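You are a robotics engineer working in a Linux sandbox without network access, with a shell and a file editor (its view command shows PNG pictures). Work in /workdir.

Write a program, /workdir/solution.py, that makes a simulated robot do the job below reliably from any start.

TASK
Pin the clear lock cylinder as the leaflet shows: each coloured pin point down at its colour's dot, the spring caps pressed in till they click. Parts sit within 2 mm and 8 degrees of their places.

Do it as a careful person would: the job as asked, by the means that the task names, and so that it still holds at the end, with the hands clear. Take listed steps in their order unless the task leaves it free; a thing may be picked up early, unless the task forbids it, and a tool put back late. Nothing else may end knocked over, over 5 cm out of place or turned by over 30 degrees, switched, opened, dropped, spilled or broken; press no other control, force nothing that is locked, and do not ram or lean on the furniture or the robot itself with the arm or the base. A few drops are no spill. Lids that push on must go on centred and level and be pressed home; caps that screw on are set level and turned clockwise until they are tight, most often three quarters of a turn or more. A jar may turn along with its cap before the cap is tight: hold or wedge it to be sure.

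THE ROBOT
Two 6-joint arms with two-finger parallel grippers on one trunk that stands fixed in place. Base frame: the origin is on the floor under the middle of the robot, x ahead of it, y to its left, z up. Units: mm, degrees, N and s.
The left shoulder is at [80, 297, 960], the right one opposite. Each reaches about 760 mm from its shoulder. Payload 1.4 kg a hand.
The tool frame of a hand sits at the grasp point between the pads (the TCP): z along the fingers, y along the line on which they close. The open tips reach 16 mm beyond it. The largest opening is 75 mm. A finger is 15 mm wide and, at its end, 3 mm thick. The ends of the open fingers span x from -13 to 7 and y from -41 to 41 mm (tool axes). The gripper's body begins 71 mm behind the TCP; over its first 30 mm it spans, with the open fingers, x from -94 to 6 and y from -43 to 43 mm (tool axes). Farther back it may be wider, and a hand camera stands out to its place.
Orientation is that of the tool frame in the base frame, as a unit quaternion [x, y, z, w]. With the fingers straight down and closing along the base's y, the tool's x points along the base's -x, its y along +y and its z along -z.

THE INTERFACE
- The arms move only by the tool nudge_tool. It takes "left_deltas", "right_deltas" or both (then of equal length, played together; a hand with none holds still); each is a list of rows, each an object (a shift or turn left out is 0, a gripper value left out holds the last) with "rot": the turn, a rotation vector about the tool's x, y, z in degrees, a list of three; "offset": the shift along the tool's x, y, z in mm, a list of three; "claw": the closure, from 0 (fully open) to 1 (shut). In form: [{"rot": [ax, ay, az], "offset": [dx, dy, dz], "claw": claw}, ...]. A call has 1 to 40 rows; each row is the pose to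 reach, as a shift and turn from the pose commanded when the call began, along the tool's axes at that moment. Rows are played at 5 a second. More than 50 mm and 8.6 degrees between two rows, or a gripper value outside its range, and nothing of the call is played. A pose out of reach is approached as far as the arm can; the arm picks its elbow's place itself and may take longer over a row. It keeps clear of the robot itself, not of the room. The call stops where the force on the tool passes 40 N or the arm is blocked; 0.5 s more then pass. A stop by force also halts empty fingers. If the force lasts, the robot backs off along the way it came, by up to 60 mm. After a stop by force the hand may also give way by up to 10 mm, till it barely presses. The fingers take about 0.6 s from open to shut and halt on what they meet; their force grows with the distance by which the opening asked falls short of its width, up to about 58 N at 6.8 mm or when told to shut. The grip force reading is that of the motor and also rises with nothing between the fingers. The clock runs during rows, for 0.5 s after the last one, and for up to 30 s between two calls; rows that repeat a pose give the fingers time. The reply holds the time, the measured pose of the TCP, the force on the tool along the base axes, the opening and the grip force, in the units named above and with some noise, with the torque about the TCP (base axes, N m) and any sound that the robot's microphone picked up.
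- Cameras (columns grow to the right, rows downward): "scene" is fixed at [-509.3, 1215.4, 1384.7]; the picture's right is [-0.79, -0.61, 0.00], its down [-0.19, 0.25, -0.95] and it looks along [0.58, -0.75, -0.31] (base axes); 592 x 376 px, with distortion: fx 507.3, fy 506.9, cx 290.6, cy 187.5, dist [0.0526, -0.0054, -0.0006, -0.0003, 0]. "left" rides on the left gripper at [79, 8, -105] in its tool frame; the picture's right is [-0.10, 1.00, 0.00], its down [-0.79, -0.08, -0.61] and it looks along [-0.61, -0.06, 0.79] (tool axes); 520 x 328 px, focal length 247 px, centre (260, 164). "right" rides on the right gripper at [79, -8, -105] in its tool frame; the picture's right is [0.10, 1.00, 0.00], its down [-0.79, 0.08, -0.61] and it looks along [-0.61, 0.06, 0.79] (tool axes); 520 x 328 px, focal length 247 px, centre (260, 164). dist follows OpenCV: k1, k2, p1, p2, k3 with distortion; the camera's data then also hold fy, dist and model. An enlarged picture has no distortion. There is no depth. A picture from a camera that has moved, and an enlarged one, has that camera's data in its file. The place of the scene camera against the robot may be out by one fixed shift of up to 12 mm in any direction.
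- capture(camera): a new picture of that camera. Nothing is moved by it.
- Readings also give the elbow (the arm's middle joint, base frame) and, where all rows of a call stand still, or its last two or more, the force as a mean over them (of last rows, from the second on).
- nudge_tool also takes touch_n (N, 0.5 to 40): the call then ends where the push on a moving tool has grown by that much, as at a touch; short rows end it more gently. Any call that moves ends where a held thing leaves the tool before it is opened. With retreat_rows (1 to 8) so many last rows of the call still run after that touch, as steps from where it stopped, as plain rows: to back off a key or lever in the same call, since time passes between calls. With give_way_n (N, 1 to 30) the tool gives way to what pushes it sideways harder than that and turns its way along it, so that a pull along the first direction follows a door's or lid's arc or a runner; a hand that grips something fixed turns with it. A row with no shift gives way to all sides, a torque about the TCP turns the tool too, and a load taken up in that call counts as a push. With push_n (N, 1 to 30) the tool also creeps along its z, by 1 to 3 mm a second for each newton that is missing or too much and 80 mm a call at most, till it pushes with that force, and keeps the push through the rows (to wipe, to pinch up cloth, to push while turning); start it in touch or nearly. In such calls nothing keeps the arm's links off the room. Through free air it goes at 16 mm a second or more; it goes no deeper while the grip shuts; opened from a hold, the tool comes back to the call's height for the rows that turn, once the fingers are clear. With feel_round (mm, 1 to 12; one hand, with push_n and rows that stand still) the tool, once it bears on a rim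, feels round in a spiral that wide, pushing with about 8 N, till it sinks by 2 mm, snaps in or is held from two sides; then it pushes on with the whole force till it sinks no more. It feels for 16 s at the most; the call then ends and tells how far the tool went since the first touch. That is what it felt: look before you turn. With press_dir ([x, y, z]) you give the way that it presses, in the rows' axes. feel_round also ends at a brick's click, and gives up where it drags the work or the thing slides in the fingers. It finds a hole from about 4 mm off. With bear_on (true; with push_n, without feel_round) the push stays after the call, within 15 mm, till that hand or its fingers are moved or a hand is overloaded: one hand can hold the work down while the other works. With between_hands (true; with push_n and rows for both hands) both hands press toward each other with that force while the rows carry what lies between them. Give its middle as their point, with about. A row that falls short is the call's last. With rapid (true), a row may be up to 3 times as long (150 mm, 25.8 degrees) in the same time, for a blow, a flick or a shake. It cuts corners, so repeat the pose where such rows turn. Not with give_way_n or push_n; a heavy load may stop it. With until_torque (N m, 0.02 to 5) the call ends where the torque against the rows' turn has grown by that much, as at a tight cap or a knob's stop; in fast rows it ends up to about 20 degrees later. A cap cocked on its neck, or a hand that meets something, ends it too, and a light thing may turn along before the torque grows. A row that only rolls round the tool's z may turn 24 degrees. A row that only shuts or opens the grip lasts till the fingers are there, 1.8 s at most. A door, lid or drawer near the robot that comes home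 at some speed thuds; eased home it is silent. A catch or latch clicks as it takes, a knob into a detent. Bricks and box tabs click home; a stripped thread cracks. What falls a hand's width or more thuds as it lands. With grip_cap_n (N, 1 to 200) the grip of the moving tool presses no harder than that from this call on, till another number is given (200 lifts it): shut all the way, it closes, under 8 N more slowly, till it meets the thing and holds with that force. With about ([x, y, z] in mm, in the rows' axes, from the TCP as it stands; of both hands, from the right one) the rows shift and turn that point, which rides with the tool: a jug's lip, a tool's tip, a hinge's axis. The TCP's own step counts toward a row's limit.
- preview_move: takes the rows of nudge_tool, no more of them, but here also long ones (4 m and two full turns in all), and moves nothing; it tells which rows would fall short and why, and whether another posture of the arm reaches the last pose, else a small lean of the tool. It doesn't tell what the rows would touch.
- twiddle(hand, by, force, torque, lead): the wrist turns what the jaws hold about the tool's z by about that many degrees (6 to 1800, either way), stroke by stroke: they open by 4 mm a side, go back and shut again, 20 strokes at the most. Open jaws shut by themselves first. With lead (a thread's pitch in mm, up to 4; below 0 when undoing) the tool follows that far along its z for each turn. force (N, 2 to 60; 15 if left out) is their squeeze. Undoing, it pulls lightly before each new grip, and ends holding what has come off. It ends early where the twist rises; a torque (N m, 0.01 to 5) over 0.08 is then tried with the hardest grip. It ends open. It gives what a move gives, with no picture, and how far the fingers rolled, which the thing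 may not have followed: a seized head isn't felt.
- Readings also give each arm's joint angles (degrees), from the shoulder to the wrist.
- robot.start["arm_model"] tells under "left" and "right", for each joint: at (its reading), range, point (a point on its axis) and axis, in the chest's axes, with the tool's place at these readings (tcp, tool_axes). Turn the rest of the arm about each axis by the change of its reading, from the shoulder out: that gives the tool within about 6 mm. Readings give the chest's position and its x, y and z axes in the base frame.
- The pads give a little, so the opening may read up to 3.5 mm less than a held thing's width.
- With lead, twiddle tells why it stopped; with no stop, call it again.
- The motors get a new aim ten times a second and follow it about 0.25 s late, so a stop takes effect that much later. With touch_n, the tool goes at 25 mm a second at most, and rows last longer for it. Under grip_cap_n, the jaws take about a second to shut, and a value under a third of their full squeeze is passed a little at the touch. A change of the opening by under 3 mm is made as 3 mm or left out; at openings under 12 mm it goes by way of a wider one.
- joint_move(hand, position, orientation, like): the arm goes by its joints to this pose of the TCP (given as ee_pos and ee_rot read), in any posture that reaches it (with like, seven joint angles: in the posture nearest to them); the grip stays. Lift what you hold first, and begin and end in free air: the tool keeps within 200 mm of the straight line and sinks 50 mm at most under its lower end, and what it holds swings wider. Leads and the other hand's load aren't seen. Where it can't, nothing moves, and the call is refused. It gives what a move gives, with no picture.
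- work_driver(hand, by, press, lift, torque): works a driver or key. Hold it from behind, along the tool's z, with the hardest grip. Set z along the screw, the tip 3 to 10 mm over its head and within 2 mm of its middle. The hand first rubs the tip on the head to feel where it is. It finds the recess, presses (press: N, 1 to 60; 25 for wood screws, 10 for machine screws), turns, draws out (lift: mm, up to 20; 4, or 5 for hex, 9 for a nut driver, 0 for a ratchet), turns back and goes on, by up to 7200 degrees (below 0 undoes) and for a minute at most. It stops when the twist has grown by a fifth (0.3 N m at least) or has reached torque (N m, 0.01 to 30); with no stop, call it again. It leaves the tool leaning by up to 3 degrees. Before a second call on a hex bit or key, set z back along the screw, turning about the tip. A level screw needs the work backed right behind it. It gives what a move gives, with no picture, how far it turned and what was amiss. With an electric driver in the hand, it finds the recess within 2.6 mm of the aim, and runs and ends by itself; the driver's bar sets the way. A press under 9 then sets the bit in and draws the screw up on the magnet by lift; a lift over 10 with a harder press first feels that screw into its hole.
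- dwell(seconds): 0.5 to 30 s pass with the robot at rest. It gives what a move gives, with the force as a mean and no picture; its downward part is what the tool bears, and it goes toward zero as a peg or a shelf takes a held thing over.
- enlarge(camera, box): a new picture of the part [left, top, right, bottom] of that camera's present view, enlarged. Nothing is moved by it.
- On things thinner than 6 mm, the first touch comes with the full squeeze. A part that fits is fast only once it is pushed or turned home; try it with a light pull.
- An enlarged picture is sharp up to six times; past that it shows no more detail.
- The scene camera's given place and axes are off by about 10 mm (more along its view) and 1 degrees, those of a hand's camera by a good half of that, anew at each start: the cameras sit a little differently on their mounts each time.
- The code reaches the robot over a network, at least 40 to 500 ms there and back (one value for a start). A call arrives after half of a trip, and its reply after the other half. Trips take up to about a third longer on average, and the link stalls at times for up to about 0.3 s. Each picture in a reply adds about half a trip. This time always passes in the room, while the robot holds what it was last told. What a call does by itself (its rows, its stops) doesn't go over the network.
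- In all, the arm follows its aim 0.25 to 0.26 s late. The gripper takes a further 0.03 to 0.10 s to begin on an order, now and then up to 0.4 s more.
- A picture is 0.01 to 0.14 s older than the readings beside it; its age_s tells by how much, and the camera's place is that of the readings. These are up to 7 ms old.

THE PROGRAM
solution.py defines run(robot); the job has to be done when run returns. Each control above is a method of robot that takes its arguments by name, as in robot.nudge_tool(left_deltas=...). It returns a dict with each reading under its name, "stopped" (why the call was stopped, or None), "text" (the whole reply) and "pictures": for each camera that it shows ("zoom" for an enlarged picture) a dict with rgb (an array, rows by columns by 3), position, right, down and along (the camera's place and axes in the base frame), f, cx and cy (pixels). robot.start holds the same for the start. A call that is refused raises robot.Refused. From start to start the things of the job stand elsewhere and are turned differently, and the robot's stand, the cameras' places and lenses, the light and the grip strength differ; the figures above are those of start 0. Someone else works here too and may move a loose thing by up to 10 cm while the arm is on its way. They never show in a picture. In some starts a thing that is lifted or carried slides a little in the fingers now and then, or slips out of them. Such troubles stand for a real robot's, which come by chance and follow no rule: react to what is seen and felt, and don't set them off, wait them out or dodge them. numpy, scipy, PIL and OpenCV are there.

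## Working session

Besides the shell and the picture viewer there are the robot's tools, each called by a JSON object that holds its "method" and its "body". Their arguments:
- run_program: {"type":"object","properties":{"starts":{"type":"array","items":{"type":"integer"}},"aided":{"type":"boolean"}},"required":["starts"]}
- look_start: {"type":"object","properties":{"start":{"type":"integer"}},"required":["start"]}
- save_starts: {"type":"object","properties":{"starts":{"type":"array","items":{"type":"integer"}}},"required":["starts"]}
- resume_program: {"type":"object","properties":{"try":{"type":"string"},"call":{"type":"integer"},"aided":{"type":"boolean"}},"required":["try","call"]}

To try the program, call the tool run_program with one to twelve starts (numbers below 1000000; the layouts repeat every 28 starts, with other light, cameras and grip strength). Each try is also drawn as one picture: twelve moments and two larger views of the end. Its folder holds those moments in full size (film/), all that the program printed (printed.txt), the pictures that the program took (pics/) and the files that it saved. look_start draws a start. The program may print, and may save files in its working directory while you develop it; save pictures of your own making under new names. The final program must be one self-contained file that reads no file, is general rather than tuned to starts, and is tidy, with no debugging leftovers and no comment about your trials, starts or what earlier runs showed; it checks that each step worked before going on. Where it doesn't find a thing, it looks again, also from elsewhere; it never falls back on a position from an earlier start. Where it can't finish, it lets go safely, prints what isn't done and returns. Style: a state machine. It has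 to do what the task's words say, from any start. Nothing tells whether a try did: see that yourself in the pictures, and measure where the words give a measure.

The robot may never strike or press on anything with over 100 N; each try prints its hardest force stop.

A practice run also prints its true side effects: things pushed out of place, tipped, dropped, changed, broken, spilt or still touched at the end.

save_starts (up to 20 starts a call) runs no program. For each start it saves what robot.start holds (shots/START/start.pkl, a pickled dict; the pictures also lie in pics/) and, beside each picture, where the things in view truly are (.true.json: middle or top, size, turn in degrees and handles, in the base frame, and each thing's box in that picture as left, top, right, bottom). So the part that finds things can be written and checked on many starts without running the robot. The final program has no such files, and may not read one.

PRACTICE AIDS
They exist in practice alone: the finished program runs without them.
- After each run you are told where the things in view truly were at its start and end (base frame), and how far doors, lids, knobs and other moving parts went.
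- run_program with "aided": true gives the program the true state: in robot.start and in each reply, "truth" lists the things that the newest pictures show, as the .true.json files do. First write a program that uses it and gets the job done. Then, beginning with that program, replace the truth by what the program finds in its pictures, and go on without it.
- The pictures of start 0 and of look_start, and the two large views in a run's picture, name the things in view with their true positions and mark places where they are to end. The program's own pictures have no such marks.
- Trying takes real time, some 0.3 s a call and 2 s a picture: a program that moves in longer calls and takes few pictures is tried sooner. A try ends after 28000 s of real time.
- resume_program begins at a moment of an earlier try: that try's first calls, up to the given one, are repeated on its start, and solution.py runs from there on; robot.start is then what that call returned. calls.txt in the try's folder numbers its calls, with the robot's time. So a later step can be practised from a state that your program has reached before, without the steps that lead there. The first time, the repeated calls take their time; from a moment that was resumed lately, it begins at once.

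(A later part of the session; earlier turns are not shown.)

```bash
cd /workdir; cat src/d_arm.py src/e_parts.py
```

```text
# ---------------------------------------------------------------- one arm

STIFFNESS = np.radians([80, 80, 80, 12, 12, 12])       # N m for each degree of a joint
FRICTION = np.array([.26, .28, .4, .5, .5, .42])       # degrees by which a joint trails its aim
WEIGHT = dict(core=3., key=1.1)


class Trouble(Exception):
    """A step did not work out."""


class Arm:
    """One arm with its camera: learns where the hand truly is and moves it in the kit's frame."""

    # What the arm's readings leave out: joint zeros, camera mount, shoulder place, sag,
    # play, and a remainder that fades as the joints move on.
    ZERO, MOUNT, SHOULDER, SAG, PLAY, REST = (slice(6 * k, 6 * k + 6) for k in range(6))
    USUAL = np.r_[np.zeros(18), 0, .05, .02, .5, .4, 0, -.17, -.05, 0, -.03, -.03, -.06, np.zeros(6)]
    DOUBT = np.r_[.6, .6, .6, 3, 3, 3, 5, 5, 6, 1, 1, 1, 15, 15, 15, .4, .4, 4,
                  .001, .05, .1, .3, .3, .001, .08, .03, .03, .04, .04, .04,
                  .12, .05, .05, .1, .1, .1]

    def __init__(self, robot, name):
        self.robot, self.name = robot, name
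        self.side = 1 if name == 'left' else -1
        start = robot.start
        first_joint = np.array(start['arm_model'][name]['point'][0]) * (1, 1, 0)
        self.shoulder = pose(at=np.round(start['chest position']) + first_joint)
        self.in_kit = None
        self.home = np.array([45 * self.side, 0, 100, 70, 0, 0.])
        self.errors, self.spread = self.USUAL.copy(), np.diag(self.DOUBT**2)
        self.way, self.lag, self.friction = np.zeros(6), np.zeros(6), FRICTION
        self.q = self.aim = self.joints(start)
        self.gap = start[name + '_finger_gap']
        self.reply = start
        picture = start['pictures'][name]
        axes = Rotation.from_matrix(np.array([picture[k] for k in ('right', 'down', 'along')]).T)
        self.mount = inv(self.read_pose(start)) @ pose(axes.as_matrix(), picture['position'])
        self.wide = View(picture)
        self.knows_fingers = False
        self.held = None                            # the part in the fingers, in the tool's frame
        self.lost = None                            # where the last one left them unasked
        self.other = None

    # ---- readings

    def read_pose(self, reply):
        return pose(Rotation.from_quat(reply[self.name + '_ee_rot']).as_matrix(),
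                    reply[self.name + '_ee_pos'])

    def joints(self, reply):
        """The joint angles, made finer by the tool's pose in the same reply."""
        a, s = reply[self.name + '_joint angles'], self.side
        q = np.array([-s * a[0], a[1], a[3], a[4], s * (a[5] - 90), -s * a[6]])
        model, read = self.shoulder @ forward(q), self.read_pose(reply)
        weight = 1 / np.array([.08, .08, .08, .04, .04, .04])
        miss = weight * np.r_[read[:3, 3] - model[:3, 3], turn_of(read @ inv(model))]
        slopes = jacobian(q) * weight[:, None]
        return q + np.linalg.solve(slopes.T @ slopes + np.eye(6) / .035**2, slopes.T @ miss)

    def note(self, reply):
        q = self.joints(reply)
        moved = q - self.q
        self.way = np.clip(self.way + moved * (np.abs(moved) > .04) / .15, -1, 1)
        keep = np.ones(len(self.errors))
        keep[self.REST] = np.exp(-.003 - np.abs(moved) / 3 - np.abs(moved).max() / 20)
        self.errors = self.errors * keep
        self.spread = self.spread * np.outer(keep, keep) + np.diag((1 - keep**2) * self.DOUBT**2)
        self.q, self.gap, self.reply = q, reply[self.name + '_finger_gap'], reply
        self.friction = FRICTION + (0, .07, 0, 0, 0, 0) * np.abs(gravity_torque(q))
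        self.lag = self.aim + self.droop(q) - q

    def strain(self):
        """How far each joint is held off its aim, beyond what friction explains."""
        return self.lag - np.clip(self.lag, -1.3 * self.friction, 1.3 * self.friction)

    def give(self, q, point, force):
        """How far the joints yield to a force (N, in the kit's axes) on a point of the tool."""
        return np.degrees(force @ self.root[:3, :3] @ jacobian(q, point)[:3]) / 1000 / STIFFNESS

    def droop(self, q):
        if self.held is None or self.held.small:
            return np.zeros(6)
        return self.give(q, self.held.middle, -WEIGHT[self.held.kind] * EZ)

    # ---- where the hand truly is

    def bent(self, q, errors, torque):
        return (q + errors[self.ZERO] + errors[self.SAG] * torque + errors[self.PLAY] * self.way
                + errors[self.REST] - .07 * self.strain())

    def camera(self, errors=None, torque=None):
        errors = self.errors if errors is None else errors
        torque = gravity_torque(self.q) if torque is None else torque
        return (self.in_kit @ twist(errors[self.SHOULDER]) @ forward(self.bent(self.q, errors, torque))
                @ self.mount @ twist(errors[self.MOUNT]))

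    @property
    def root(self):
        return self.in_kit @ twist(self.errors[self.SHOULDER])

    @property
    def lens(self):
        """The camera's pose in the tool's frame."""
        return self.mount @ twist(self.errors[self.MOUNT])

    def tool(self, q=None):
        """The true pose of the tool, now or at other joint readings."""
        q = self.q if q is None else q
        return self.root @ forward(self.bent(q, self.errors, gravity_torque(q)))

    def load(self):
        """The held part in the kit's frame."""
        return self.held.moved(self.tool())

    def solve(self, tool):
        """The joint readings at which the tool truly has a pose (roughly, for a stack of poses)."""
        q = inverse(inv(self.root) @ tool)
        near = q - self.errors[self.ZERO] if q.ndim == 1 and not np.isnan(q).any() else self.q
        return q - self.bent(0, self.errors, gravity_torque(near))

    def camera_slopes(self):
        torque = gravity_torque(self.q)
        back = inv(self.camera(torque=torque))
        steps = np.array([back @ self.camera(self.errors + .001 * e, torque)
                          for e in np.eye(len(self.errors))])
        return np.c_[steps[:, :3, 3], np.degrees(steps[:, (2, 0, 1), (1, 2, 0)])].T / .001

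    def learn(self, seen, information):
        """Takes a camera pose, found with this much information, into the arm's errors."""
        noise = inv(information + 1e-6 * np.eye(6)) + np.diag([.1, .1, .1, .02, .02, .02])**2
        before = self.errors
        for _ in range(3):
            slopes, step = self.camera_slopes(), inv(self.camera()) @ seen
            miss = np.r_[step[:3, 3], turn_of(step)]
            gain = self.spread @ slopes.T @ inv(slopes @ self.spread @ slopes.T + noise)
            self.errors = before + gain @ (miss + slopes @ (self.errors - before))
            if norm(miss) < 3:
                break
        self.spread = self.spread - gain @ slopes @ self.spread
        self.spread = (self.spread + self.spread.T) / 2

    # ---- looking

    def view_of(self, picture):
        margin = 1 if self.knows_fingers else 8
        hidden = [apply(inv(self.lens), hull) for hull in hand_hulls(self.gap, margin)]
        return View(picture, None if self.in_kit is None else self.camera(), hidden)

    def snap(self):
        return self.view_of(self.robot.capture(camera=self.name)['pictures'][self.name])

    def enlarge(self, pixel, times):
        half = self.wide.size / times / 2
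        middle = np.clip(pixel, half, self.wide.size - half)
        box = np.rint(np.r_[middle - half, middle + half]).astype(int).tolist()
        return self.view_of(self.robot.enlarge(camera=self.name, box=box)['pictures']['zoom'])

    def panorama(self):
        """The whole view at twice the detail, put together from its enlarged quarters."""
        w, h = (self.wide.size // 2).tolist()
        tiles = [[self.robot.enlarge(camera=self.name, box=[x, y, x + w, y + h])['pictures']['zoom']
                  for x in (0, w)] for y in (0, h)]
        whole = joined(*[joined(upper['rgb'], lower['rgb']) for upper, lower in zip(*tiles)])
        return self.view_of(dict(tiles[0][0], rgb=whole))

    def close_up(self, point, span):
        """An enlarged view, span mm high, round a point."""
        wide = self.wide
        wide.camera = self.camera()
        return self.enlarge(wide.project(point), np.clip(wide.size[1] / span / wide.scale(point), 1.2, 6))

    def locate(self, views, rods=()):
        """Corrects the hand's place by views taken just now; tells whether they matched the kit."""
        slopes, camera = self.camera_slopes(), self.camera()
        spread = slopes @ self.spread @ slopes.T + np.diag([.15, .15, .15, .03, .03, .03])**2
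        for widen, enough in ((1, .4), (12, .52)):
            x, information, self.match, lock = fit_camera(views, camera, spread * widen, rods, .3 * widen)
            if self.match > enough:
                break
        else:
            return False
        if widen > 1:
            self.spread[self.REST, self.REST] += widen * np.diag(self.DOUBT[self.REST]**2)
        unbiased = x + np.linalg.solve(information + 1e-3 * np.eye(6), inv(spread * widen) @ x)
        self.learn(camera @ twist(unbiased), information)
        Lock.frame = lock
        for view in views:
            view.camera = self.camera()
        return True

    def learn_fingers(self):
        """Finds how the camera sits on the hand from the fingers' outline, open and shut."""
        views = []
        for gap in (FULL_GAP, 20):
            self.grip(gap)
            views.append(self.enlarge((260, 185), 2.2))
            views[-1].free[:], views[-1].gap = 1, self.gap
        spread = self.spread[self.MOUNT, self.MOUNT]
        x, information, self.match = fit_edges(
            views, lambda eye, x, view: finger_edges(view.gap),
            lambda x, view: inv(self.mount @ twist(self.errors[self.MOUNT] + x)), spread)
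        if self.match > .5:
            noise = inv(information + 1e-6 * np.eye(6)) + np.diag([.3, .1, .3, .02, .02, .02])**2
            gain = self.spread[:, self.MOUNT] @ inv(spread + noise)
            self.errors = self.errors + self.spread[:, self.MOUNT] @ inv(spread) @ x
            self.spread = self.spread - gain @ self.spread[self.MOUNT]
            self.knows_fingers = True

    # ---- moving

    def anchor(self):
        """Makes the present pose the commanded one, so that the aim is known exactly."""
        here = self.shoulder @ forward(self.q)
        self.aim = self.q
        try:
            self.note(self.robot.joint_move(
                hand=self.name, position=here[:3, 3].tolist(),
                orientation=Rotation.from_matrix(here[:3, :3]).as_quat().tolist(),
                like=self.reply[self.name + '_joint angles']))
        except self.robot.Refused:
            pass

    def play(self, aims, gap=None, **options):
        """Sends joint aims as rows, the fingers going to gap at the end; tells whether all were played."""
        aims = [row for a, b in zip([self.aim, *aims], aims)
                for row in np.linspace(a, b, 2 + int(stride(forward(a), forward(b)) / 45))[1:]]
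        for first in range(0, len(aims), 40):
            batch, back = aims[first:first + 40], inv(forward(self.aim))
            steps = [back @ forward(aim) for aim in batch]
            rows = [dict(rot=turn_of(s).tolist(), offset=s[:3, 3].tolist()) for s in steps]
            if gap is not None and first + 40 >= len(aims):
                for row in rows[-3:]:
                    row['claw'] = float(np.clip(1 - gap / FULL_GAP, 0, 1))
            reply = self.robot.nudge_tool(**{self.name + '_deltas': rows}, **options)
            self.aim = batch[-1]
            self.note(reply)
            self.other.note(reply)
            cut_short = reply['stopped'] or 'short by' in reply['text']
            if cut_short:
                self.anchor()
            if self.held and self.gap < 2:
                kind, self.lost, self.held = self.held.kind, self.load().middle, None
                raise Trouble(f'the {kind} slipped out of the fingers')
            if cut_short:
                return False
        return True

    def follow(self, path, gap=None, push=np.zeros(6)):
        """Takes the joints along a path, aiming past it by what friction holds them back."""
        aims, at = [], self.q
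        lead = np.clip(self.lag / self.friction, -.5, .5)
        path = np.array(path)
        moving = np.abs(path - at).max(0) > .03
        for k, q in enumerate(path):
            ahead = path[min(k + 1, len(path) - 1)] - at
            lead = np.where(moving & (np.abs(ahead) > .01), np.sign(ahead), lead)
            aims.append(q - self.droop(q) + lead * self.friction + push)
            at = q
        return self.play(aims, gap)

    def travel(self, *stations, gap=None, pace=30):
        """Goes by the joints through other joint readings, easing in and out."""
        corners = np.vstack([np.linspace(a, b, 7)[:-1] for a, b in zip([self.q, *stations], stations)]
                            + [stations[-1]])
        poses = [forward(q) for q in corners]
        gone = np.cumsum([0, *map(stride, poses, poses[1:])])
        marks = gone[-1] * eased(gone[-1] / pace)
        return self.follow(np.array([np.interp(marks, gone, joint) for joint in corners.T]).T, gap)

    def route(self, goal, room):
        """Stations on a free way to other joint readings; room(q) is the clearance along a path."""
        ends = min(room(self.q[None])[0], 14), min(room(goal[None])[0], 14)
        best, widest = [goal], -np.inf
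        for lift, lower, home in [(0, 0, 0), (40, 0, 0), (0, 40, 0), (40, 40, 0), (100, 40, 0),
                                  (40, 100, 0), (160, 0, 0), (0, 160, 0), (160, 50, 0),
                                  (50, 160, 0), (160, 160, 0), (160, 160, 1)]:
            stations = [*self.risen(self.q, lift), *[self.home] * home,
                        *self.risen(goal, lower)[::-1], goal]
            path = np.vstack([np.linspace(a, b, 3 + int(np.abs(a - b).max() / 2))
                              for a, b in zip([self.q, *stations], stations)])
            tips = np.array([forward(q)[:3, 3] for q in path])
            wanted = np.minimum(14, np.minimum(ends[0] - 1.5 + .1 * norm(tips - tips[0]),
                                               ends[1] - 1.5 + .1 * norm(tips - tips[-1])))
            spare = (room(path) - wanted).min()
            if spare > widest:
                best, widest = stations, spare
            if spare >= 0:
                break
        if widest < -8:
            raise Trouble(f'no free way for the {self.name} hand')
        return best

    def risen(self, q, height):
        """Joint readings on the way up from others, drawing in where the arm is too short."""
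        stations, tool = [], forward(q)
        for _ in range(0, height, 20):
            tool = shifted(tool, 20 * EZ)
            for _ in range(12):
                if joint_room(inverse(tool)) > 0:
                    q = inverse(tool)
                    break
                tool = shifted(tool, -4 * unit(tool[:3, 3] * (1, 1, 0)))
            else:
                q = np.clip(q - (0, 2.5, 0, 0, 0, 0), JOINT_LOW, JOINT_HIGH)
                tool = forward(q)
            stations.append(q)
        return stations

    def balls(self):
        """The whole arm as it stands, for the other arm to keep clear of."""
        return np.vstack([carried(self.tool(), hand_balls(self.gap)[-41:]),
                          carried(self.tool(), np.array([[-10, 0, -12, 22 + self.gap / 3]])),
                          link_balls(self.root, self.q)])

    def glide(self, goal, pace=12, gap=None, push=np.zeros(6)):
        """Takes the tool along a straight line to a pose."""
        here = self.tool()
        rows = max(norm(goal[:3, 3] - here[:3, 3]) / pace, norm(turn_of(inv(here) @ goal)) / 4)
        path = [self.solve(between(here, goal, s)) for s in eased(rows)]
        if joint_room(np.array(path)).min() < -2.5:
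            raise Trouble(f'the {self.name} hand cannot reach')
        return self.follow(path, gap, push)

    def miss(self, goal, point):
        here = self.tool()
        return np.r_[apply(goal, point) - apply(here, point), turn_of(goal @ inv(here))]

    def trim(self, goal, point=(0, 0, 0), within=(.6, .6, 1.2), turned=1.2, tries=6):
        """Works a point of the tool to its goal with the few joints that serve best.

        A joint at rest jumps when it breaks free, so each one that moves adds some scatter.
        """
        weight = 1 / np.r_[within, np.broadcast_to(turned, 3)]
        extra = np.zeros(6)
        for _ in range(tries):
            miss = self.miss(goal, point) * weight
            if np.abs(miss).max() < 1:
                return True
            axes = np.kron(np.eye(2), self.root[:3, :3])
            step = fewest_joints(axes @ jacobian(self.q, point) * weight[:, None], miss,
                                 .17 * self.friction)
            before, way = self.q, np.sign(step)
            extra = np.where(extra * way > 0, extra, 0)
            resting = np.clip(self.lag, -.5 * self.friction, .5 * self.friction)
            aim = self.q - self.droop(self.q) + np.where(way, step + way * self.friction + extra, resting)
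            if not self.play([aim - .5 * step, aim - .15 * step, aim]):
                return False
            extra += np.where((self.q - before) * way < .3 * np.abs(step), .2 * way * self.friction, 0)
        return np.abs(self.miss(goal, point) * weight).max() < 1

    def lean(self, rest, point, forces):
        """From the aim rest, leans a point of the tool on what it touches with each force in turn."""
        return self.play([rest + self.give(self.q, point, force) for force in forces])

    def grip(self, gap, force=200):
        self.play([self.aim], gap, grip_cap_n=force)


def stride(a, b):
    """The size of a step between two poses in mm, a degree counting as six."""
    return max(norm(a[:3, 3] - b[:3, 3]), 6 * norm(turn_of(inv(a) @ b)))


def eased(rows):
    """Shares of a way that would take so many rows at full pace, with a soft start and end."""
    count = int(np.ceil(rows)) + 3
    speed = np.minimum(1, np.minimum(np.arange(1, count + 1) / 2.5, np.arange(count, 0, -1) / 4.5))
    return np.cumsum(speed) / speed.sum()


def fewest_joints(slopes, miss, scatter):
    """The joint step with the least expected miss, counting each moved joint's scatter."""
    best, least = None, np.inf
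    for chosen in list(itertools.product((0, 1), repeat=6))[1:]:
        used = slopes * chosen
        step = np.linalg.solve(used.T @ used + .02 * np.eye(6), used.T @ miss)
        stuck = np.abs(step) < 1.2 * scatter
        cost = ((miss - used @ step)**2).sum() + ((used * scatter * (1 + stuck))**2).sum()
        if cost < least:
            best, least = step, cost
    return best


def sweeping(push, toward):
    """Forces that keep up a push while a sideways force grows, weaving from side to side."""
    share = np.linspace(0, 1, 13)[:, None]
    weave = .6 * np.sin(5 * np.pi * share) * np.cross(unit(push), toward)
    return [*(push + (.3 + .7 * share) * (toward + weave)), 1.5 * push, 1.5 * push]
# ---------------------------------------------------------------- the loose parts
# A part's frame lies at the end that goes in first; z runs to its other end. For core and key,
# y is the side that must be up.

PROFILES = {colour: [(0, 2.5), (4, 6), (length - .8, 6), (length, 5.2)]
            for colour, length in PIN_LENGTH.items()}
PROFILES.update(driver=[(0, 4.5), (1.5, 6), (18.5, 6), (20, 4.5)],
                cap=[(0, 5.1), (20, 5.1), (21, 6), (26.3, 6), (26.3, 8), (35.7, 8), (36.7, 7)],
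                core=[(0, 22), (2.5, 24.7), (128, 24.7), (128, 28), (146, 28)])
CAP_SHANK = 26.3
STOWED = dict(key=(KEY_X, -82, 44.8), core=(CRADLE_X, -131, 40.2))
SEATED = dict(key=(LOCK_X, 98.4, 58.8), core=(LOCK_X, 104.2, 58.8))
TRAVEL = dict(core=128, key=140)            # from the first touch to the seat
NOSE = dict(core=(0, 0, 0), key=(0, -10, 0))
BUTT = dict(core=(0, 17, 146), key=(0, -4.7, 199.5))
SHEAR_Z, CAP_HOME_Z = 83.3, 104.4
KEYWAY = (3.6, -18.3, 8.3)                  # half width, floor and roof
KEY_HALF, KEY_SHOULDER, KEY_LENGTH = 3, 140, 199.5
BOW, BOW_R = np.array([0, -4.7, 172.5]), 27
KEY_LINES = [((-17.4, 6), (-17.4, 140)), ((6.8, 122), (6.8, 140)), ((12.3, 140), (12.3, 151)),
             ((-21.7, 140), (12.3, 140)), ((-17.4, 6), (-13, 0)), ((-13, 0), (-7.4, 0)),
             ((-7.4, 0), (-1.4, 6))]
ALONG_BORE = turn([90, 0, 0])


def round_edges(profile, eye):
    """The rims and flanks of a turned part that an eye sees."""
    edges = Edges()
    corners = np.array([(profile[0][0], 0), *profile, (profile[-1][0], 0)], float)
    normals = unit(np.diff(corners, axis=0))[:, ::-1] * (-1, 1)
    facing = np.arctan2(eye[1], eye[0])

    def outward(a):
        return np.stack([np.cos(facing + a), np.sin(facing + a), 0 * a], -1)

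    for k, (z, radius) in enumerate(corners[1:-1]):
        out = outward(np.linspace(0, 2 * np.pi, int(14 + 1.5 * radius), endpoint=False))
        edges.add(z * EZ + radius * out, np.cross(EZ, out),
                  [up * EZ + side * out for up, side in normals[k:k + 2]])
    for (z, radius), (end, next_radius) in zip(profile, profile[1:]):
        if radius == next_radius and norm(eye[:2]) > radius:
            for out in outward(np.arccos(radius / norm(eye[:2])) * np.array([-1, 1])):
                edges.line(z * EZ + radius * out, end * EZ + radius * out,
                           int(min(end - z, 20 + (end - z) / 2) / 1.5), [eye])
    rows = edges.facing(eye)
    steps = corners[:, 1].max() * np.linspace(.1, 5, 30)
    ahead = rows[:, :1] + unit(eye - rows[:, :1]) * steps[:, None]
    inside = norm(ahead[..., :2]) < np.interp(ahead[..., 2], *corners.T) - .15
    return rows[~inside.any(1)]


def core_edges(eye):
    edges, (half, floor, roof) = Edges(), KEYWAY
    slot = [(-half, floor, 146), (half, floor, 146), (half, roof, 146), (-half, roof, 146)]
    for a, b, count in zip(slot, slot[1:] + slot, (5, 20, 5, 20)):
        edges.line(a, b, count, [EZ])
    for side in (-1, 1):
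        edges.line((1.5 * side, 28, 132), (1.5 * side, 28, 144), 12, [EY])
    return np.vstack([round_edges(PROFILES['core'], eye), edges.facing(eye)])


def key_edges(eye):
    """The key's outline, but for its cuts, which differ from lock to lock."""
    edges, side = Edges(), np.sign(eye[0]) * EX
    for a, b in KEY_LINES:
        count = 4 + int(norm(np.subtract(a, b)) / 4)
        edges.line(KEY_HALF * side + (0, *a), KEY_HALF * side + (0, *b), count, [side])
    edges.circle(KEY_HALF * side + BOW + 13 * EZ, 7, side, 20)
    a = np.radians(np.arange(-135, 136, 6))[:, None]
    out = np.cos(a) * EZ + np.sin(a) * EY
    for face in (side, -side):
        edges.add(KEY_HALF * face + BOW + BOW_R * out, np.cross(EX, out), [face, out])
    for (a, b), out in zip(KEY_LINES[1:3] + KEY_LINES[5:], (EY, EY, -EZ, EY - EZ)):
        edges.line((0, *a) - KEY_HALF * side, (0, *b) - KEY_HALF * side, 6, [out])
    return edges.facing(eye)


class Part:
    """A part and its pose: in the kit's frame while loose, the tool's while held, then the lock's."""

    def __init__(self, kind, frame):
        self.kind, self.frame = kind, frame
        self.small = kind not in ('core', 'key')
        self.length = KEY_LENGTH if kind == 'key' else PROFILES[kind][-1][0]

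    @classmethod
    def at(cls, kind, middle, axis):
        part = cls(kind, pose(turn([0, 0, heading(axis) + 90]) @ turn([angle(axis, EZ), 0, 0]), middle))
        part.frame = shifted(part.frame, -part.length / 2 * part.axis)
        return part

    @property
    def axis(self):
        return self.frame[:3, 2]

    @property
    def tip(self):
        return self.frame[:3, 3]

    @property
    def middle(self):
        return self.tip + self.length / 2 * self.axis

    def moved(self, frame):
        return Part(self.kind, frame @ self.frame)

    def reversed(self):
        return Part.at(self.kind, self.middle, -self.axis)

    def edges(self, eye):
        if self.small:
            return round_edges(PROFILES[self.kind], eye)
        return core_edges(eye) if self.kind == 'core' else key_edges(eye)

    def rods(self):
        if self.kind == 'key':
            return ([(apply(self.frame, BOW), self.frame[:3, 0], KEY_HALF, BOW_R)]
                    + [(apply(self.frame, (0, y, 75)), self.axis, 75, 4) for y in (-13, -5, 3)])
        profile = PROFILES[self.kind]
        return [(self.tip + (z + end) / 2 * self.axis, self.axis, (end - z) / 2, max(radius, other))
                for (z, radius), (end, other) in zip(profile, profile[1:]) if end > z]

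    def balls(self):
        """Balls that roughly fill the part, in its own frame."""
        if self.kind == 'key':
            return np.array([(0, y, z, 4) for y in (-13, 3) for z in range(4, 200, 12)]
                            + [(0, -28, BOW[2], 4)])
        profile = np.array(PROFILES[self.kind])
        return np.array([(0, 0, z, np.interp(z, *profile.T))
                         for z in np.linspace(profile[1, 1], self.length - profile[-2, 1], 5)])

    def fit(self, views, spread, about=None, hidden=None):
        """The part moved to match the views, and the share of its edges that were found.

        spread is the covariance of its shift and turn in its own axes, about a point of it.
        """
        pivot = pose(at=self.length / 2 * EZ if about is None else about)

        def tried(x):
            return self.frame @ pivot @ twist(x) @ inv(pivot)

        def outline(eye, x, view):
            rows = self.edges(eye)
            points = apply(tried(x), rows[:, 0])
            seen = ~screened(points, view.eye)
            return rows[seen if hidden is None else seen & ~hidden(points, view.eye)]

        x, _, share = fit_edges(views, outline, lambda x, view: inv(view.camera) @ tried(x), spread,
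                                slack=.9)
        return Part(self.kind, tried(x)), share



def rods_of(parts):
    return [rod for part in parts for rod in part.rods()]


def in_chamber(kind, k):
    """A pin or cap as it sits in a chamber once the key is in."""
    z = SHEAR_Z - PIN_LENGTH.get(kind, 0) if kind != 'cap' else CAP_HOME_Z
    return Part(kind, pose(at=(LOCK_X, CHAMBERS[k], z)))


def squared(held):
    """A part, given in the tool's frame, as the shutting pads centre it and turn it square."""
    if not held.small:
        return held
    along = np.clip((9 * EZ - held.tip) @ held.axis, 0, held.length)
    pinched = held.tip + along * held.axis
    axis = unit(held.axis * ((0, 1, 0) if abs(held.axis[1]) > .9 else (1, 0, 1)))
    return Part(held.kind, pose(swing(held.axis, axis), pinched * (1, 0, 1)) @ shifted(held.frame, -pinched))
```

```bash
cd /workdir; cat src/f_find.py
```

```text
# ---------------------------------------------------------------- finding the parts

TINTS = dict(red=(1, .38, .35), yellow=(1, .87, .3), green=(.48, 1, .57), orange=(1, .63, .33),
             blue=(.35, .54, 1), purple=(.79, .48, 1), driver=(1, .93, .86), cap=(1, .78, .35))
SIGHTS = dict(core=((120, 100), (10, 80)), key=((170, 90), (40, 90)))     # close-ups: where, how wide


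def complex_of(pixels):
    return np.ascontiguousarray(pixels, np.float32).view(np.complex64)[..., 0]


def pixels_of(numbers):
    return np.ascontiguousarray(numbers, np.complex64)[..., None].view(np.float32)


def grain(view):
    """How the edges run in a picture, as doubled angles; near 1 in size where one stands out."""
    image = np.sqrt(view.smooth())
    field = ((cv2.Sobel(image, -1, 1, 0) + 1j * cv2.Sobel(image, -1, 0, 1))**2).sum(2)
    field = pixels_of(field / (np.abs(field) + 4 + .2 * cv2.blur(np.abs(field), (9, 9))))
    return cv2.blur(field, (45, 45)) - cv2.GaussianBlur(field, (0, 0), .8)


@functools.cache
def stencil(kind):
    """A turned part's outline: points and steps (along it, to its side, toward the eye), and
    for each the end that must face the eye for it to show."""
    profile, rows = PROFILES[kind], []
    if kind == 'cap':
        rows += [(z, side, 2, 0, 2, 0, 0) for z in range(1, 20, 2) for side in (-3, 0, 3)]
        rows += [(31.5, side, 7, 5, 0, 0, 0) for side in (-3.5, 0, 3.5)]
        profile = profile[2:]
    for (z, radius), (end, other) in zip(profile, profile[1:]):
        count = min(int((end - z) / 3), 12)
        rows += [(z + s * (end - z), side * (radius + s * (other - radius)), 0,
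                  (end - z) / count, side * (other - radius) / count, 0, 0)
                 for s in (np.arange(count) + .5) / max(count, 1) for side in (-1, 1)]
    rims = dict(driver=[(.8, 5.5, -1), (19.2, 5.5, 1)], cap=[(20, 5.5, -9), (36.2, 7.8, 1)],
                core=[(1, 24, -1), (128, 28, 0), (146, 28, 1)])
    for z, radius, end in rims.get(kind, [(1.5, 4, -1), (profile[-1][0] - .4, 5.8, 1)]):
        count = 12 if radius < 10 else 24
        for a in (np.arange(count) + .5) * 2 * np.pi / count:
            out = radius * np.array([np.cos(a), np.sin(a)])
            rows.append((z, *out, 0, *(out[::-1] * (-1, 1) * 2 * np.pi / count), end * (a > np.pi)))
    rows = np.array(rows, np.float32)
    rows[:, 0] -= profile[-1][0] / 2
    return rows[:, :3].T, rows[:, 3:6].T, rows[:, 6]


def in_sight(view, points, margin=8):
    seen = view.shows(view.project(points), margin)
    seen[seen] = ~screened(points[seen], view.eye, [RACK_BLOCK])
    return seen


def likeness(views, grains, kind, middles, axes):
    """For each pose of a part, how well its outline matches the views that show it (about 0 to 1)."""
    if len(middles) > 6000:
        return np.concatenate([likeness(views, grains, kind, middles[k:k + 6000], axes[k:k + 6000])
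                               for k in range(0, len(middles), 6000)])
    points, steps, ends = stencil(kind)
    total, count = np.zeros(len(middles)), np.full(len(middles), .7)
    for view, field in zip(views, grains):
        seen = in_sight(view, middles)
        middle, axis = middles[seen], axes[seen]
        side = unit(np.cross(axis, view.eye - middle))
        centre = complex_of(view.project(middle))[:, None]
        spans = np.stack([axis, side, np.cross(side, axis)], 1)
        depths = ((spans @ view.camera[:3, 2]) * view.scale(middle)[:, None] / view.f).astype(np.float32)
        spans = (complex_of(view.project(middle[:, None] + spans)) - centre) * (1 + depths)
        at = spans @ points / (1 + depths @ points)
        along = spans @ steps - at * (depths @ steps)
        facing = np.sign(((view.eye - middle) * axis).sum(1))[:, None]
        along *= (ends == 0) | (ends == facing)
        length = np.abs(along) + 1e-6
        found = complex_of(sample(field, pixels_of(centre + at)))
        total[seen] += ((found * along.conj()**2).real / length).sum(1) / length.sum(1)
        count[seen] += 1
    return total / count * (1.2 if kind == 'cap' else 1)


def terrain(points):
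    """The height of what a small part would rest on under each point."""
    height = ground(points).astype(float)
    for local, boxes in ((points, [*HOLDER_BLOCKS, RACK_BLOCK]), (Lock.from_kit(points), [PLINTH])):
        for box in boxes:
            height[((local[..., :2] > box[:2]) & (local[..., :2] < box[3:5])).all(-1)] = box[5]
    return height


def resting(kind, spots, yaws, slopes):
    """Middles and axes of a part that lies at the spots, sloping more or less over any step."""
    part = Part(kind, pose())
    along, radii = part.balls()[:, 2] - part.length / 2, part.balls()[:, 3]
    flat = np.stack([np.cos(yaws), np.sin(yaws), 0 * yaws], -1)
    under = terrain(spots[:, None] + 1.2 * along[:, None] * flat[:, None])
    rise = (under[:, -1] - under[:, 0]) * slopes + radii[-1] - radii[0]
    axes = unit(flat + rise[:, None] / (along[-1] - along[0] + 5) * EZ)
    return np.c_[spots[:, :2], (under + radii - along * axes[:, 2:]).max(1)], axes


def sunk(kind, middles, axes):
    """How far each pose would have the part stuck in the bench or a fixture, or an end afloat."""
    part, upright = Part(kind, pose()), np.abs(axes[:, 2]) > .98
    balls = np.tile(part.balls()[[[0, 1], [3, 4]]], (len(middles), 1, 1, 1))
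    balls[..., :3] = middles[:, None, None] + (balls[..., 2:3] - part.length / 2) * axes[:, None, None]
    room = np.sort(clearance(balls, far=8))
    afloat = np.where(upright, room[:, 0], room[:, 1] - 6 * np.abs(axes[:, 2]))
    in_holder = upright & (norm(middles[:, None, :2] - HOLDERS).min(1) < 2)
    return (np.maximum(-room[:, 0] - 1.2, 0) + np.maximum(afloat - 1.5, 0) / 2) * ~in_holder


def peaks(points, scores, apart, count):
    """Indices of the best points that keep a distance from each other."""
    order, found = np.argsort(-scores)[:20000], []
    while len(order) and len(found) < count:
        found.append(order[0])
        order = order[norm(points[order] - points[order[0]]) > apart]
    return np.array(found, int)


def climb(score, middles, axes, shift, tilt, rng, draws):
    """Improves each pose by ever finer random steps; returns the poses and their scores."""
    rows = np.arange(len(middles))
    for width in .65**np.arange(6):
        steps = width * rng.normal(size=(2, len(rows), draws, 3))
        steps[:, :, 0] = 0
        moved, tilted = middles[:, None] + shift * steps[0], unit(axes[:, None] + tilt * steps[1])
        scores = score(moved.reshape(-1, 3), tilted.reshape(-1, 3)).reshape(-1, draws)
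        best = scores.argmax(1)
        middles, axes = moved[rows, best], tilted[rows, best]
    return middles, axes, scores.max(1)


def busy_spots(views, grains, spots):
    """Those of the spots round which the views show edges that run in several directions."""
    total, count = np.zeros(len(spots)), np.full(len(spots), .3)
    for view, field in zip(views, grains):
        mixed = cv2.blur(norm(field), (35, 35)) - norm(cv2.blur(field, (35, 35)))
        seen = in_sight(view, spots)
        total[seen] += sample(mixed, view.project(spots[seen]))
        count[seen] += 1
    return spots[total / count > .045]


def white_of(view):
    """The colour that the grey mat has in a view."""
    pixels = view.project(np.mgrid[-150:130:12, -290:330:12, MAT_Z:MAT_Z + 1].reshape(3, -1).T)
    mat = sample(view.rgb, pixels)[view.shows(pixels)] + 1.
    mat = mat / mat.max(1, keepdims=True)
    mat = mat[mat.min(1) > .75]
    return np.median(mat, 0) if len(mat) > 5 else np.ones(3)


def tints(views, clouds):
    """The colour of each cloud of points, brightness aside; glare counts for little."""
    total = np.full((len(clouds), 3), 1e-6)
    for view in views:
        rgb = sample(view.rgb, view.project(clouds)) + 1.
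        weight = np.interp(rgb.max(2), (15, 60, 240, 254), (.03, 1, 1, .03))
        weight *= in_sight(view, clouds.reshape(-1, 3), 2).reshape(weight.shape)
        rgb /= white_of(view)
        total += (rgb * (weight / rgb.max(2))[..., None]).sum(1)
    return total / total.max(1, keepdims=True)


def discord(views, kind, middles, axes):
    """How far the colour that the views show at each pose is from the kind's own."""
    cloud = np.random.default_rng(0).uniform(-2.5, 2.5, (16, 3))
    seen = 1 - tints(views, (middles + (PROFILES[kind][-1][0] / 2 - 7) * axes)[:, None] + cloud)
    wanted = 1 - np.array(TINTS[kind])
    depth = np.clip(seen @ wanted / (wanted @ wanted), *((0, 2.5) if kind == 'driver' else (.5, 1.4)))
    return norm(seen - depth[:, None] * wanted)


class Search:
    """Looks for loose parts in a set of views."""

    def __init__(self, views):
        self.views, self.rng = views, np.random.default_rng(0)
        self.fine = [grain(view) for view in views]
        self.coarse, self.broad = ([cv2.GaussianBlur(field, (0, 0), blur) for field in self.fine]
                                   for blur in (1.8, 5))

    def score(self, kind, middles, axes):
        unlikely = 0
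        if kind != 'core':
            perched = (terrain(middles) > MAT_Z) & (axes[:, 2] < .98)
            unlikely = .05 * sunk(kind, middles, axes) + .07 * perched
        return likeness(self.views, self.fine, kind, middles, axes) - unlikely

    def lying(self, kind, spots, turns, count):
        """The most promising ways for a part to lie at the spots."""
        yaws = (np.arange(turns) + self.rng.random((len(spots), 1))) * 2 * np.pi / turns
        middles, axes = resting(kind, np.repeat(spots, turns, 0), yaws.ravel(),
                                self.rng.uniform(.3, 1.6, yaws.size))
        scores = likeness(self.views, self.broad if kind == 'core' else self.coarse, kind, middles, axes)
        best = peaks(middles + 6 * axes, scores, 6, count)
        return middles[best], axes[best]

    def refine(self, kind, middles, axes, shift, tilt):
        """The best few of many rough poses, made exact, as (score, part)."""
        score = functools.partial(self.score, kind)
        for draws, kept in ((30, 20), (150, 12)):
            middles, axes, scores = climb(score, middles, axes, shift, tilt, self.rng, draws)
            if kind != 'core':
                scores -= 1.2 * np.maximum(discord(self.views, kind, middles, axes) - .06, 0)
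            best = peaks(middles + 6 * axes, scores, 4, kept)
            middles, axes, scores = middles[best], axes[best], scores[best]
        return [(value, Part.at(kind, middle, axis)) for value, middle, axis in zip(scores, middles, axes)]

    def small(self, kinds, spots):
        """Candidates for pins and caps at the spots, as (score, part)."""
        spots, found, lying = busy_spots(self.views, self.fine, spots), [], {}
        for kind in kinds if len(spots) else []:
            length = PROFILES[kind][-1][0]
            shape = kind if kind == 'cap' else 'driver' if length < 24 else 'orange'
            if shape not in lying:
                lying[shape] = self.lying(shape, spots, *((18, 250) if kind == 'cap' else (9, 60)))
            middles, axes = lying[shape]
            if kind in PIN_LENGTH:
                middles, axes = np.tile(middles, (2, 1)), np.vstack([axes, -axes])
            found += self.refine(kind, middles, axes, 2, np.array([.15, .15, .25]))
            if kind != 'cap':
                middles, axes = np.c_[spots[:, :2], ground(spots) + length / 2], np.tile(EZ, (len(spots), 1))
                best = peaks(middles, likeness(self.views, self.coarse, kind, middles, axes), 8, 30)
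                found += self.refine(kind, middles[best], axes[best], np.array([1, 1, 0]), 0)
        return found

    def stowed(self):
        """Candidates for the key in its stand, the core in its cradle and caps in their rack."""
        parts = [Part(kind, pose(ALONG_BORE, at)) for kind, at in STOWED.items()]
        parts += [Part('cap', pose(at=(x, y, RACK_Z - CAP_SHANK))) for x, y in RACK]
        fits = [part.fit(self.views, np.diag([.5, .5, .5, 1, 1, 1])**2) for part in parts]
        return [(share - .25, part) for part, share in fits]

    def core(self, spots):
        """Candidates for the core, each rolled so that its mark lies where the views show red."""
        middles, axes = self.lying('core', spots, 48, 100)
        middles, axes = np.vstack([middles, middles - 18 * axes]), np.tile(axes, (2, 1))
        rolls = np.array([pose(turn(roll * EZ)) for roll in range(-100, 101, 2)])
        stripe, found = np.array([(0, 28, z, 0) for z in range(133, 144)], float), []
        for score, core in self.refine('core', middles, axes, 3, .07)[:4]:
            seen = tints(self.views, carried(core.frame @ rolls, stripe)[..., :3])
            redness = seen[:, 0] - seen[:, 1] + .5 * seen[:, 2]
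            redness -= cv2.blur(redness, (1, 15)).ravel()
            core = Part('core', core.frame @ rolls[redness.argmax()])
            core, share = core.fit(self.views, np.diag([1.5, 1.5, 1.5, 2, 2, 4])**2)
            found.append(((score + share + redness.max()) / 3.2, core))
        return found

    def candidates(self, kinds, middle, reach):
        """Candidates for parts of these kinds within reach of a place."""
        fine, coarse = (spots[norm((spots - middle)[:, :2]) < reach] for spots in map(bench_spots, (3, 6)))
        found = self.stowed() + self.small([kind for kind in kinds if kind in TINTS], fine)
        return found + self.core(coarse[coarse[:, 1] < -40]) if 'core' in kinds else found


def bench_spots(step):
    return np.mgrid[BENCH_FRONT - 30:150:step, -520:470:step, 18:19].reshape(3, -1).T.astype(float)


def sights_of(part):
    """The close-ups that a part is measured in, as (point, span)."""
    return [(part.tip + z * part.axis, span)
            for z, span in SIGHTS.get(part.kind, [(part.length / 2, part.length + 20)])]


def refit(part, views, shift, hidden=None):
    """Fits a part that may be off by shift mm, keeping it on what it stands or lies on."""
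    def fit(guess, *doubt):
        return guess.fit(views, np.diag(doubt)**2, hidden=hidden)

    if not part.small:
        return fit(part, shift, shift / 2, shift, .5, 1, 2)
    if abs(part.axis[2]) > .98:
        return fit(part, shift, shift, .2, .3, .3, .1)
    leaning = fit(part, shift, .7, shift, 3, 3 * shift, .1)
    if abs(part.axis[2]) > .25 or np.ptp(terrain(apply(part.frame, part.balls()[:, :3]))):
        return leaning
    middles, axes = resting(part.kind, part.middle[None], np.radians([heading(part.axis)]), 1)
    flat = fit(Part.at(part.kind, middles[0], axes[0]), shift, .2, shift, .7, 3 * shift, .1)
    return flat if flat[1] > leaning[1] - .08 else leaning


def confirm(part, views, rods):
    """The part as close-ups show it near the place where it is thought to be, or None."""
    def hidden(points, eye):
        return behind_rods(points, eye, rods)

    ways = [part, part.reversed()] if part.kind in PIN_LENGTH and part.axis[2] < .9 else [part]
    for shift in (1.5, 4):
        found, share = max((refit(way, views, shift, hidden) for way in ways), key=lambda fit: fit[1])
        if share > .42 and not (part.small and discord(views, part.kind, found.middle[None], found.axis) > .25):
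            return found


def fit_in_hand(held, tool, views):
    """A held part's pose in the tool's frame as close-ups show it, or None."""
    axes = np.kron(np.eye(2), held.frame[:3, :3])
    pinched = apply(inv(held.frame), 9 * EZ)
    best, best_share = None, .3
    for doubt, handicap in (((1.5, .7, 1.5, 1.5, 4, 1.5), 0), ((4, 1, 4, 3, 15, 3), .08)):
        found, share = held.moved(tool).fit(views, axes.T @ np.diag(doubt)**2 @ axes, pinched)
        if share - handicap > best_share:
            best, best_share = found.moved(inv(tool)), share
        if best_share > .8:
            break
    return best


def dot_colours(views):
    """The colours of the dots in the chambers' order, and by how much that beats the next best."""
    disc = np.random.default_rng(0).uniform(-2.3, 2.3, (20, 3)) * (1, 1, 0)
    seen = unit(1 - tints(views, Lock.to_kit([(DOT_X, y, DOT_Z) for y in CHAMBERS])[:, None] + disc))
    ranked = sorted((sum(norm(dot - unit(1 - np.array(TINTS[colour]))) for dot, colour in zip(seen, order)),
                     order) for order in itertools.permutations(PIN_LENGTH))
    return ranked[0][1], ranked[1][0] - ranked[0][0]


def overlap(a, b):
    ours, theirs = (carried(part.frame, part.balls()) for part in (a, b))
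    return (norm(ours[:, None, :3] - theirs[:, :3]) < .65 * (ours[:, 3:] + theirs[:, 3])).any()


def select(candidates, wanted, known, least):
    """The best candidates that fill the wanted numbers of each kind without overlapping."""
    wanted, chosen = collections.Counter(wanted), []
    for score, part in sorted(candidates, key=lambda entry: -entry[0]):
        if score > least and wanted[part.kind] and not any(overlap(part, other) for other in known + chosen):
            wanted[part.kind] -= 1
            chosen.append(part)
    return chosen
```

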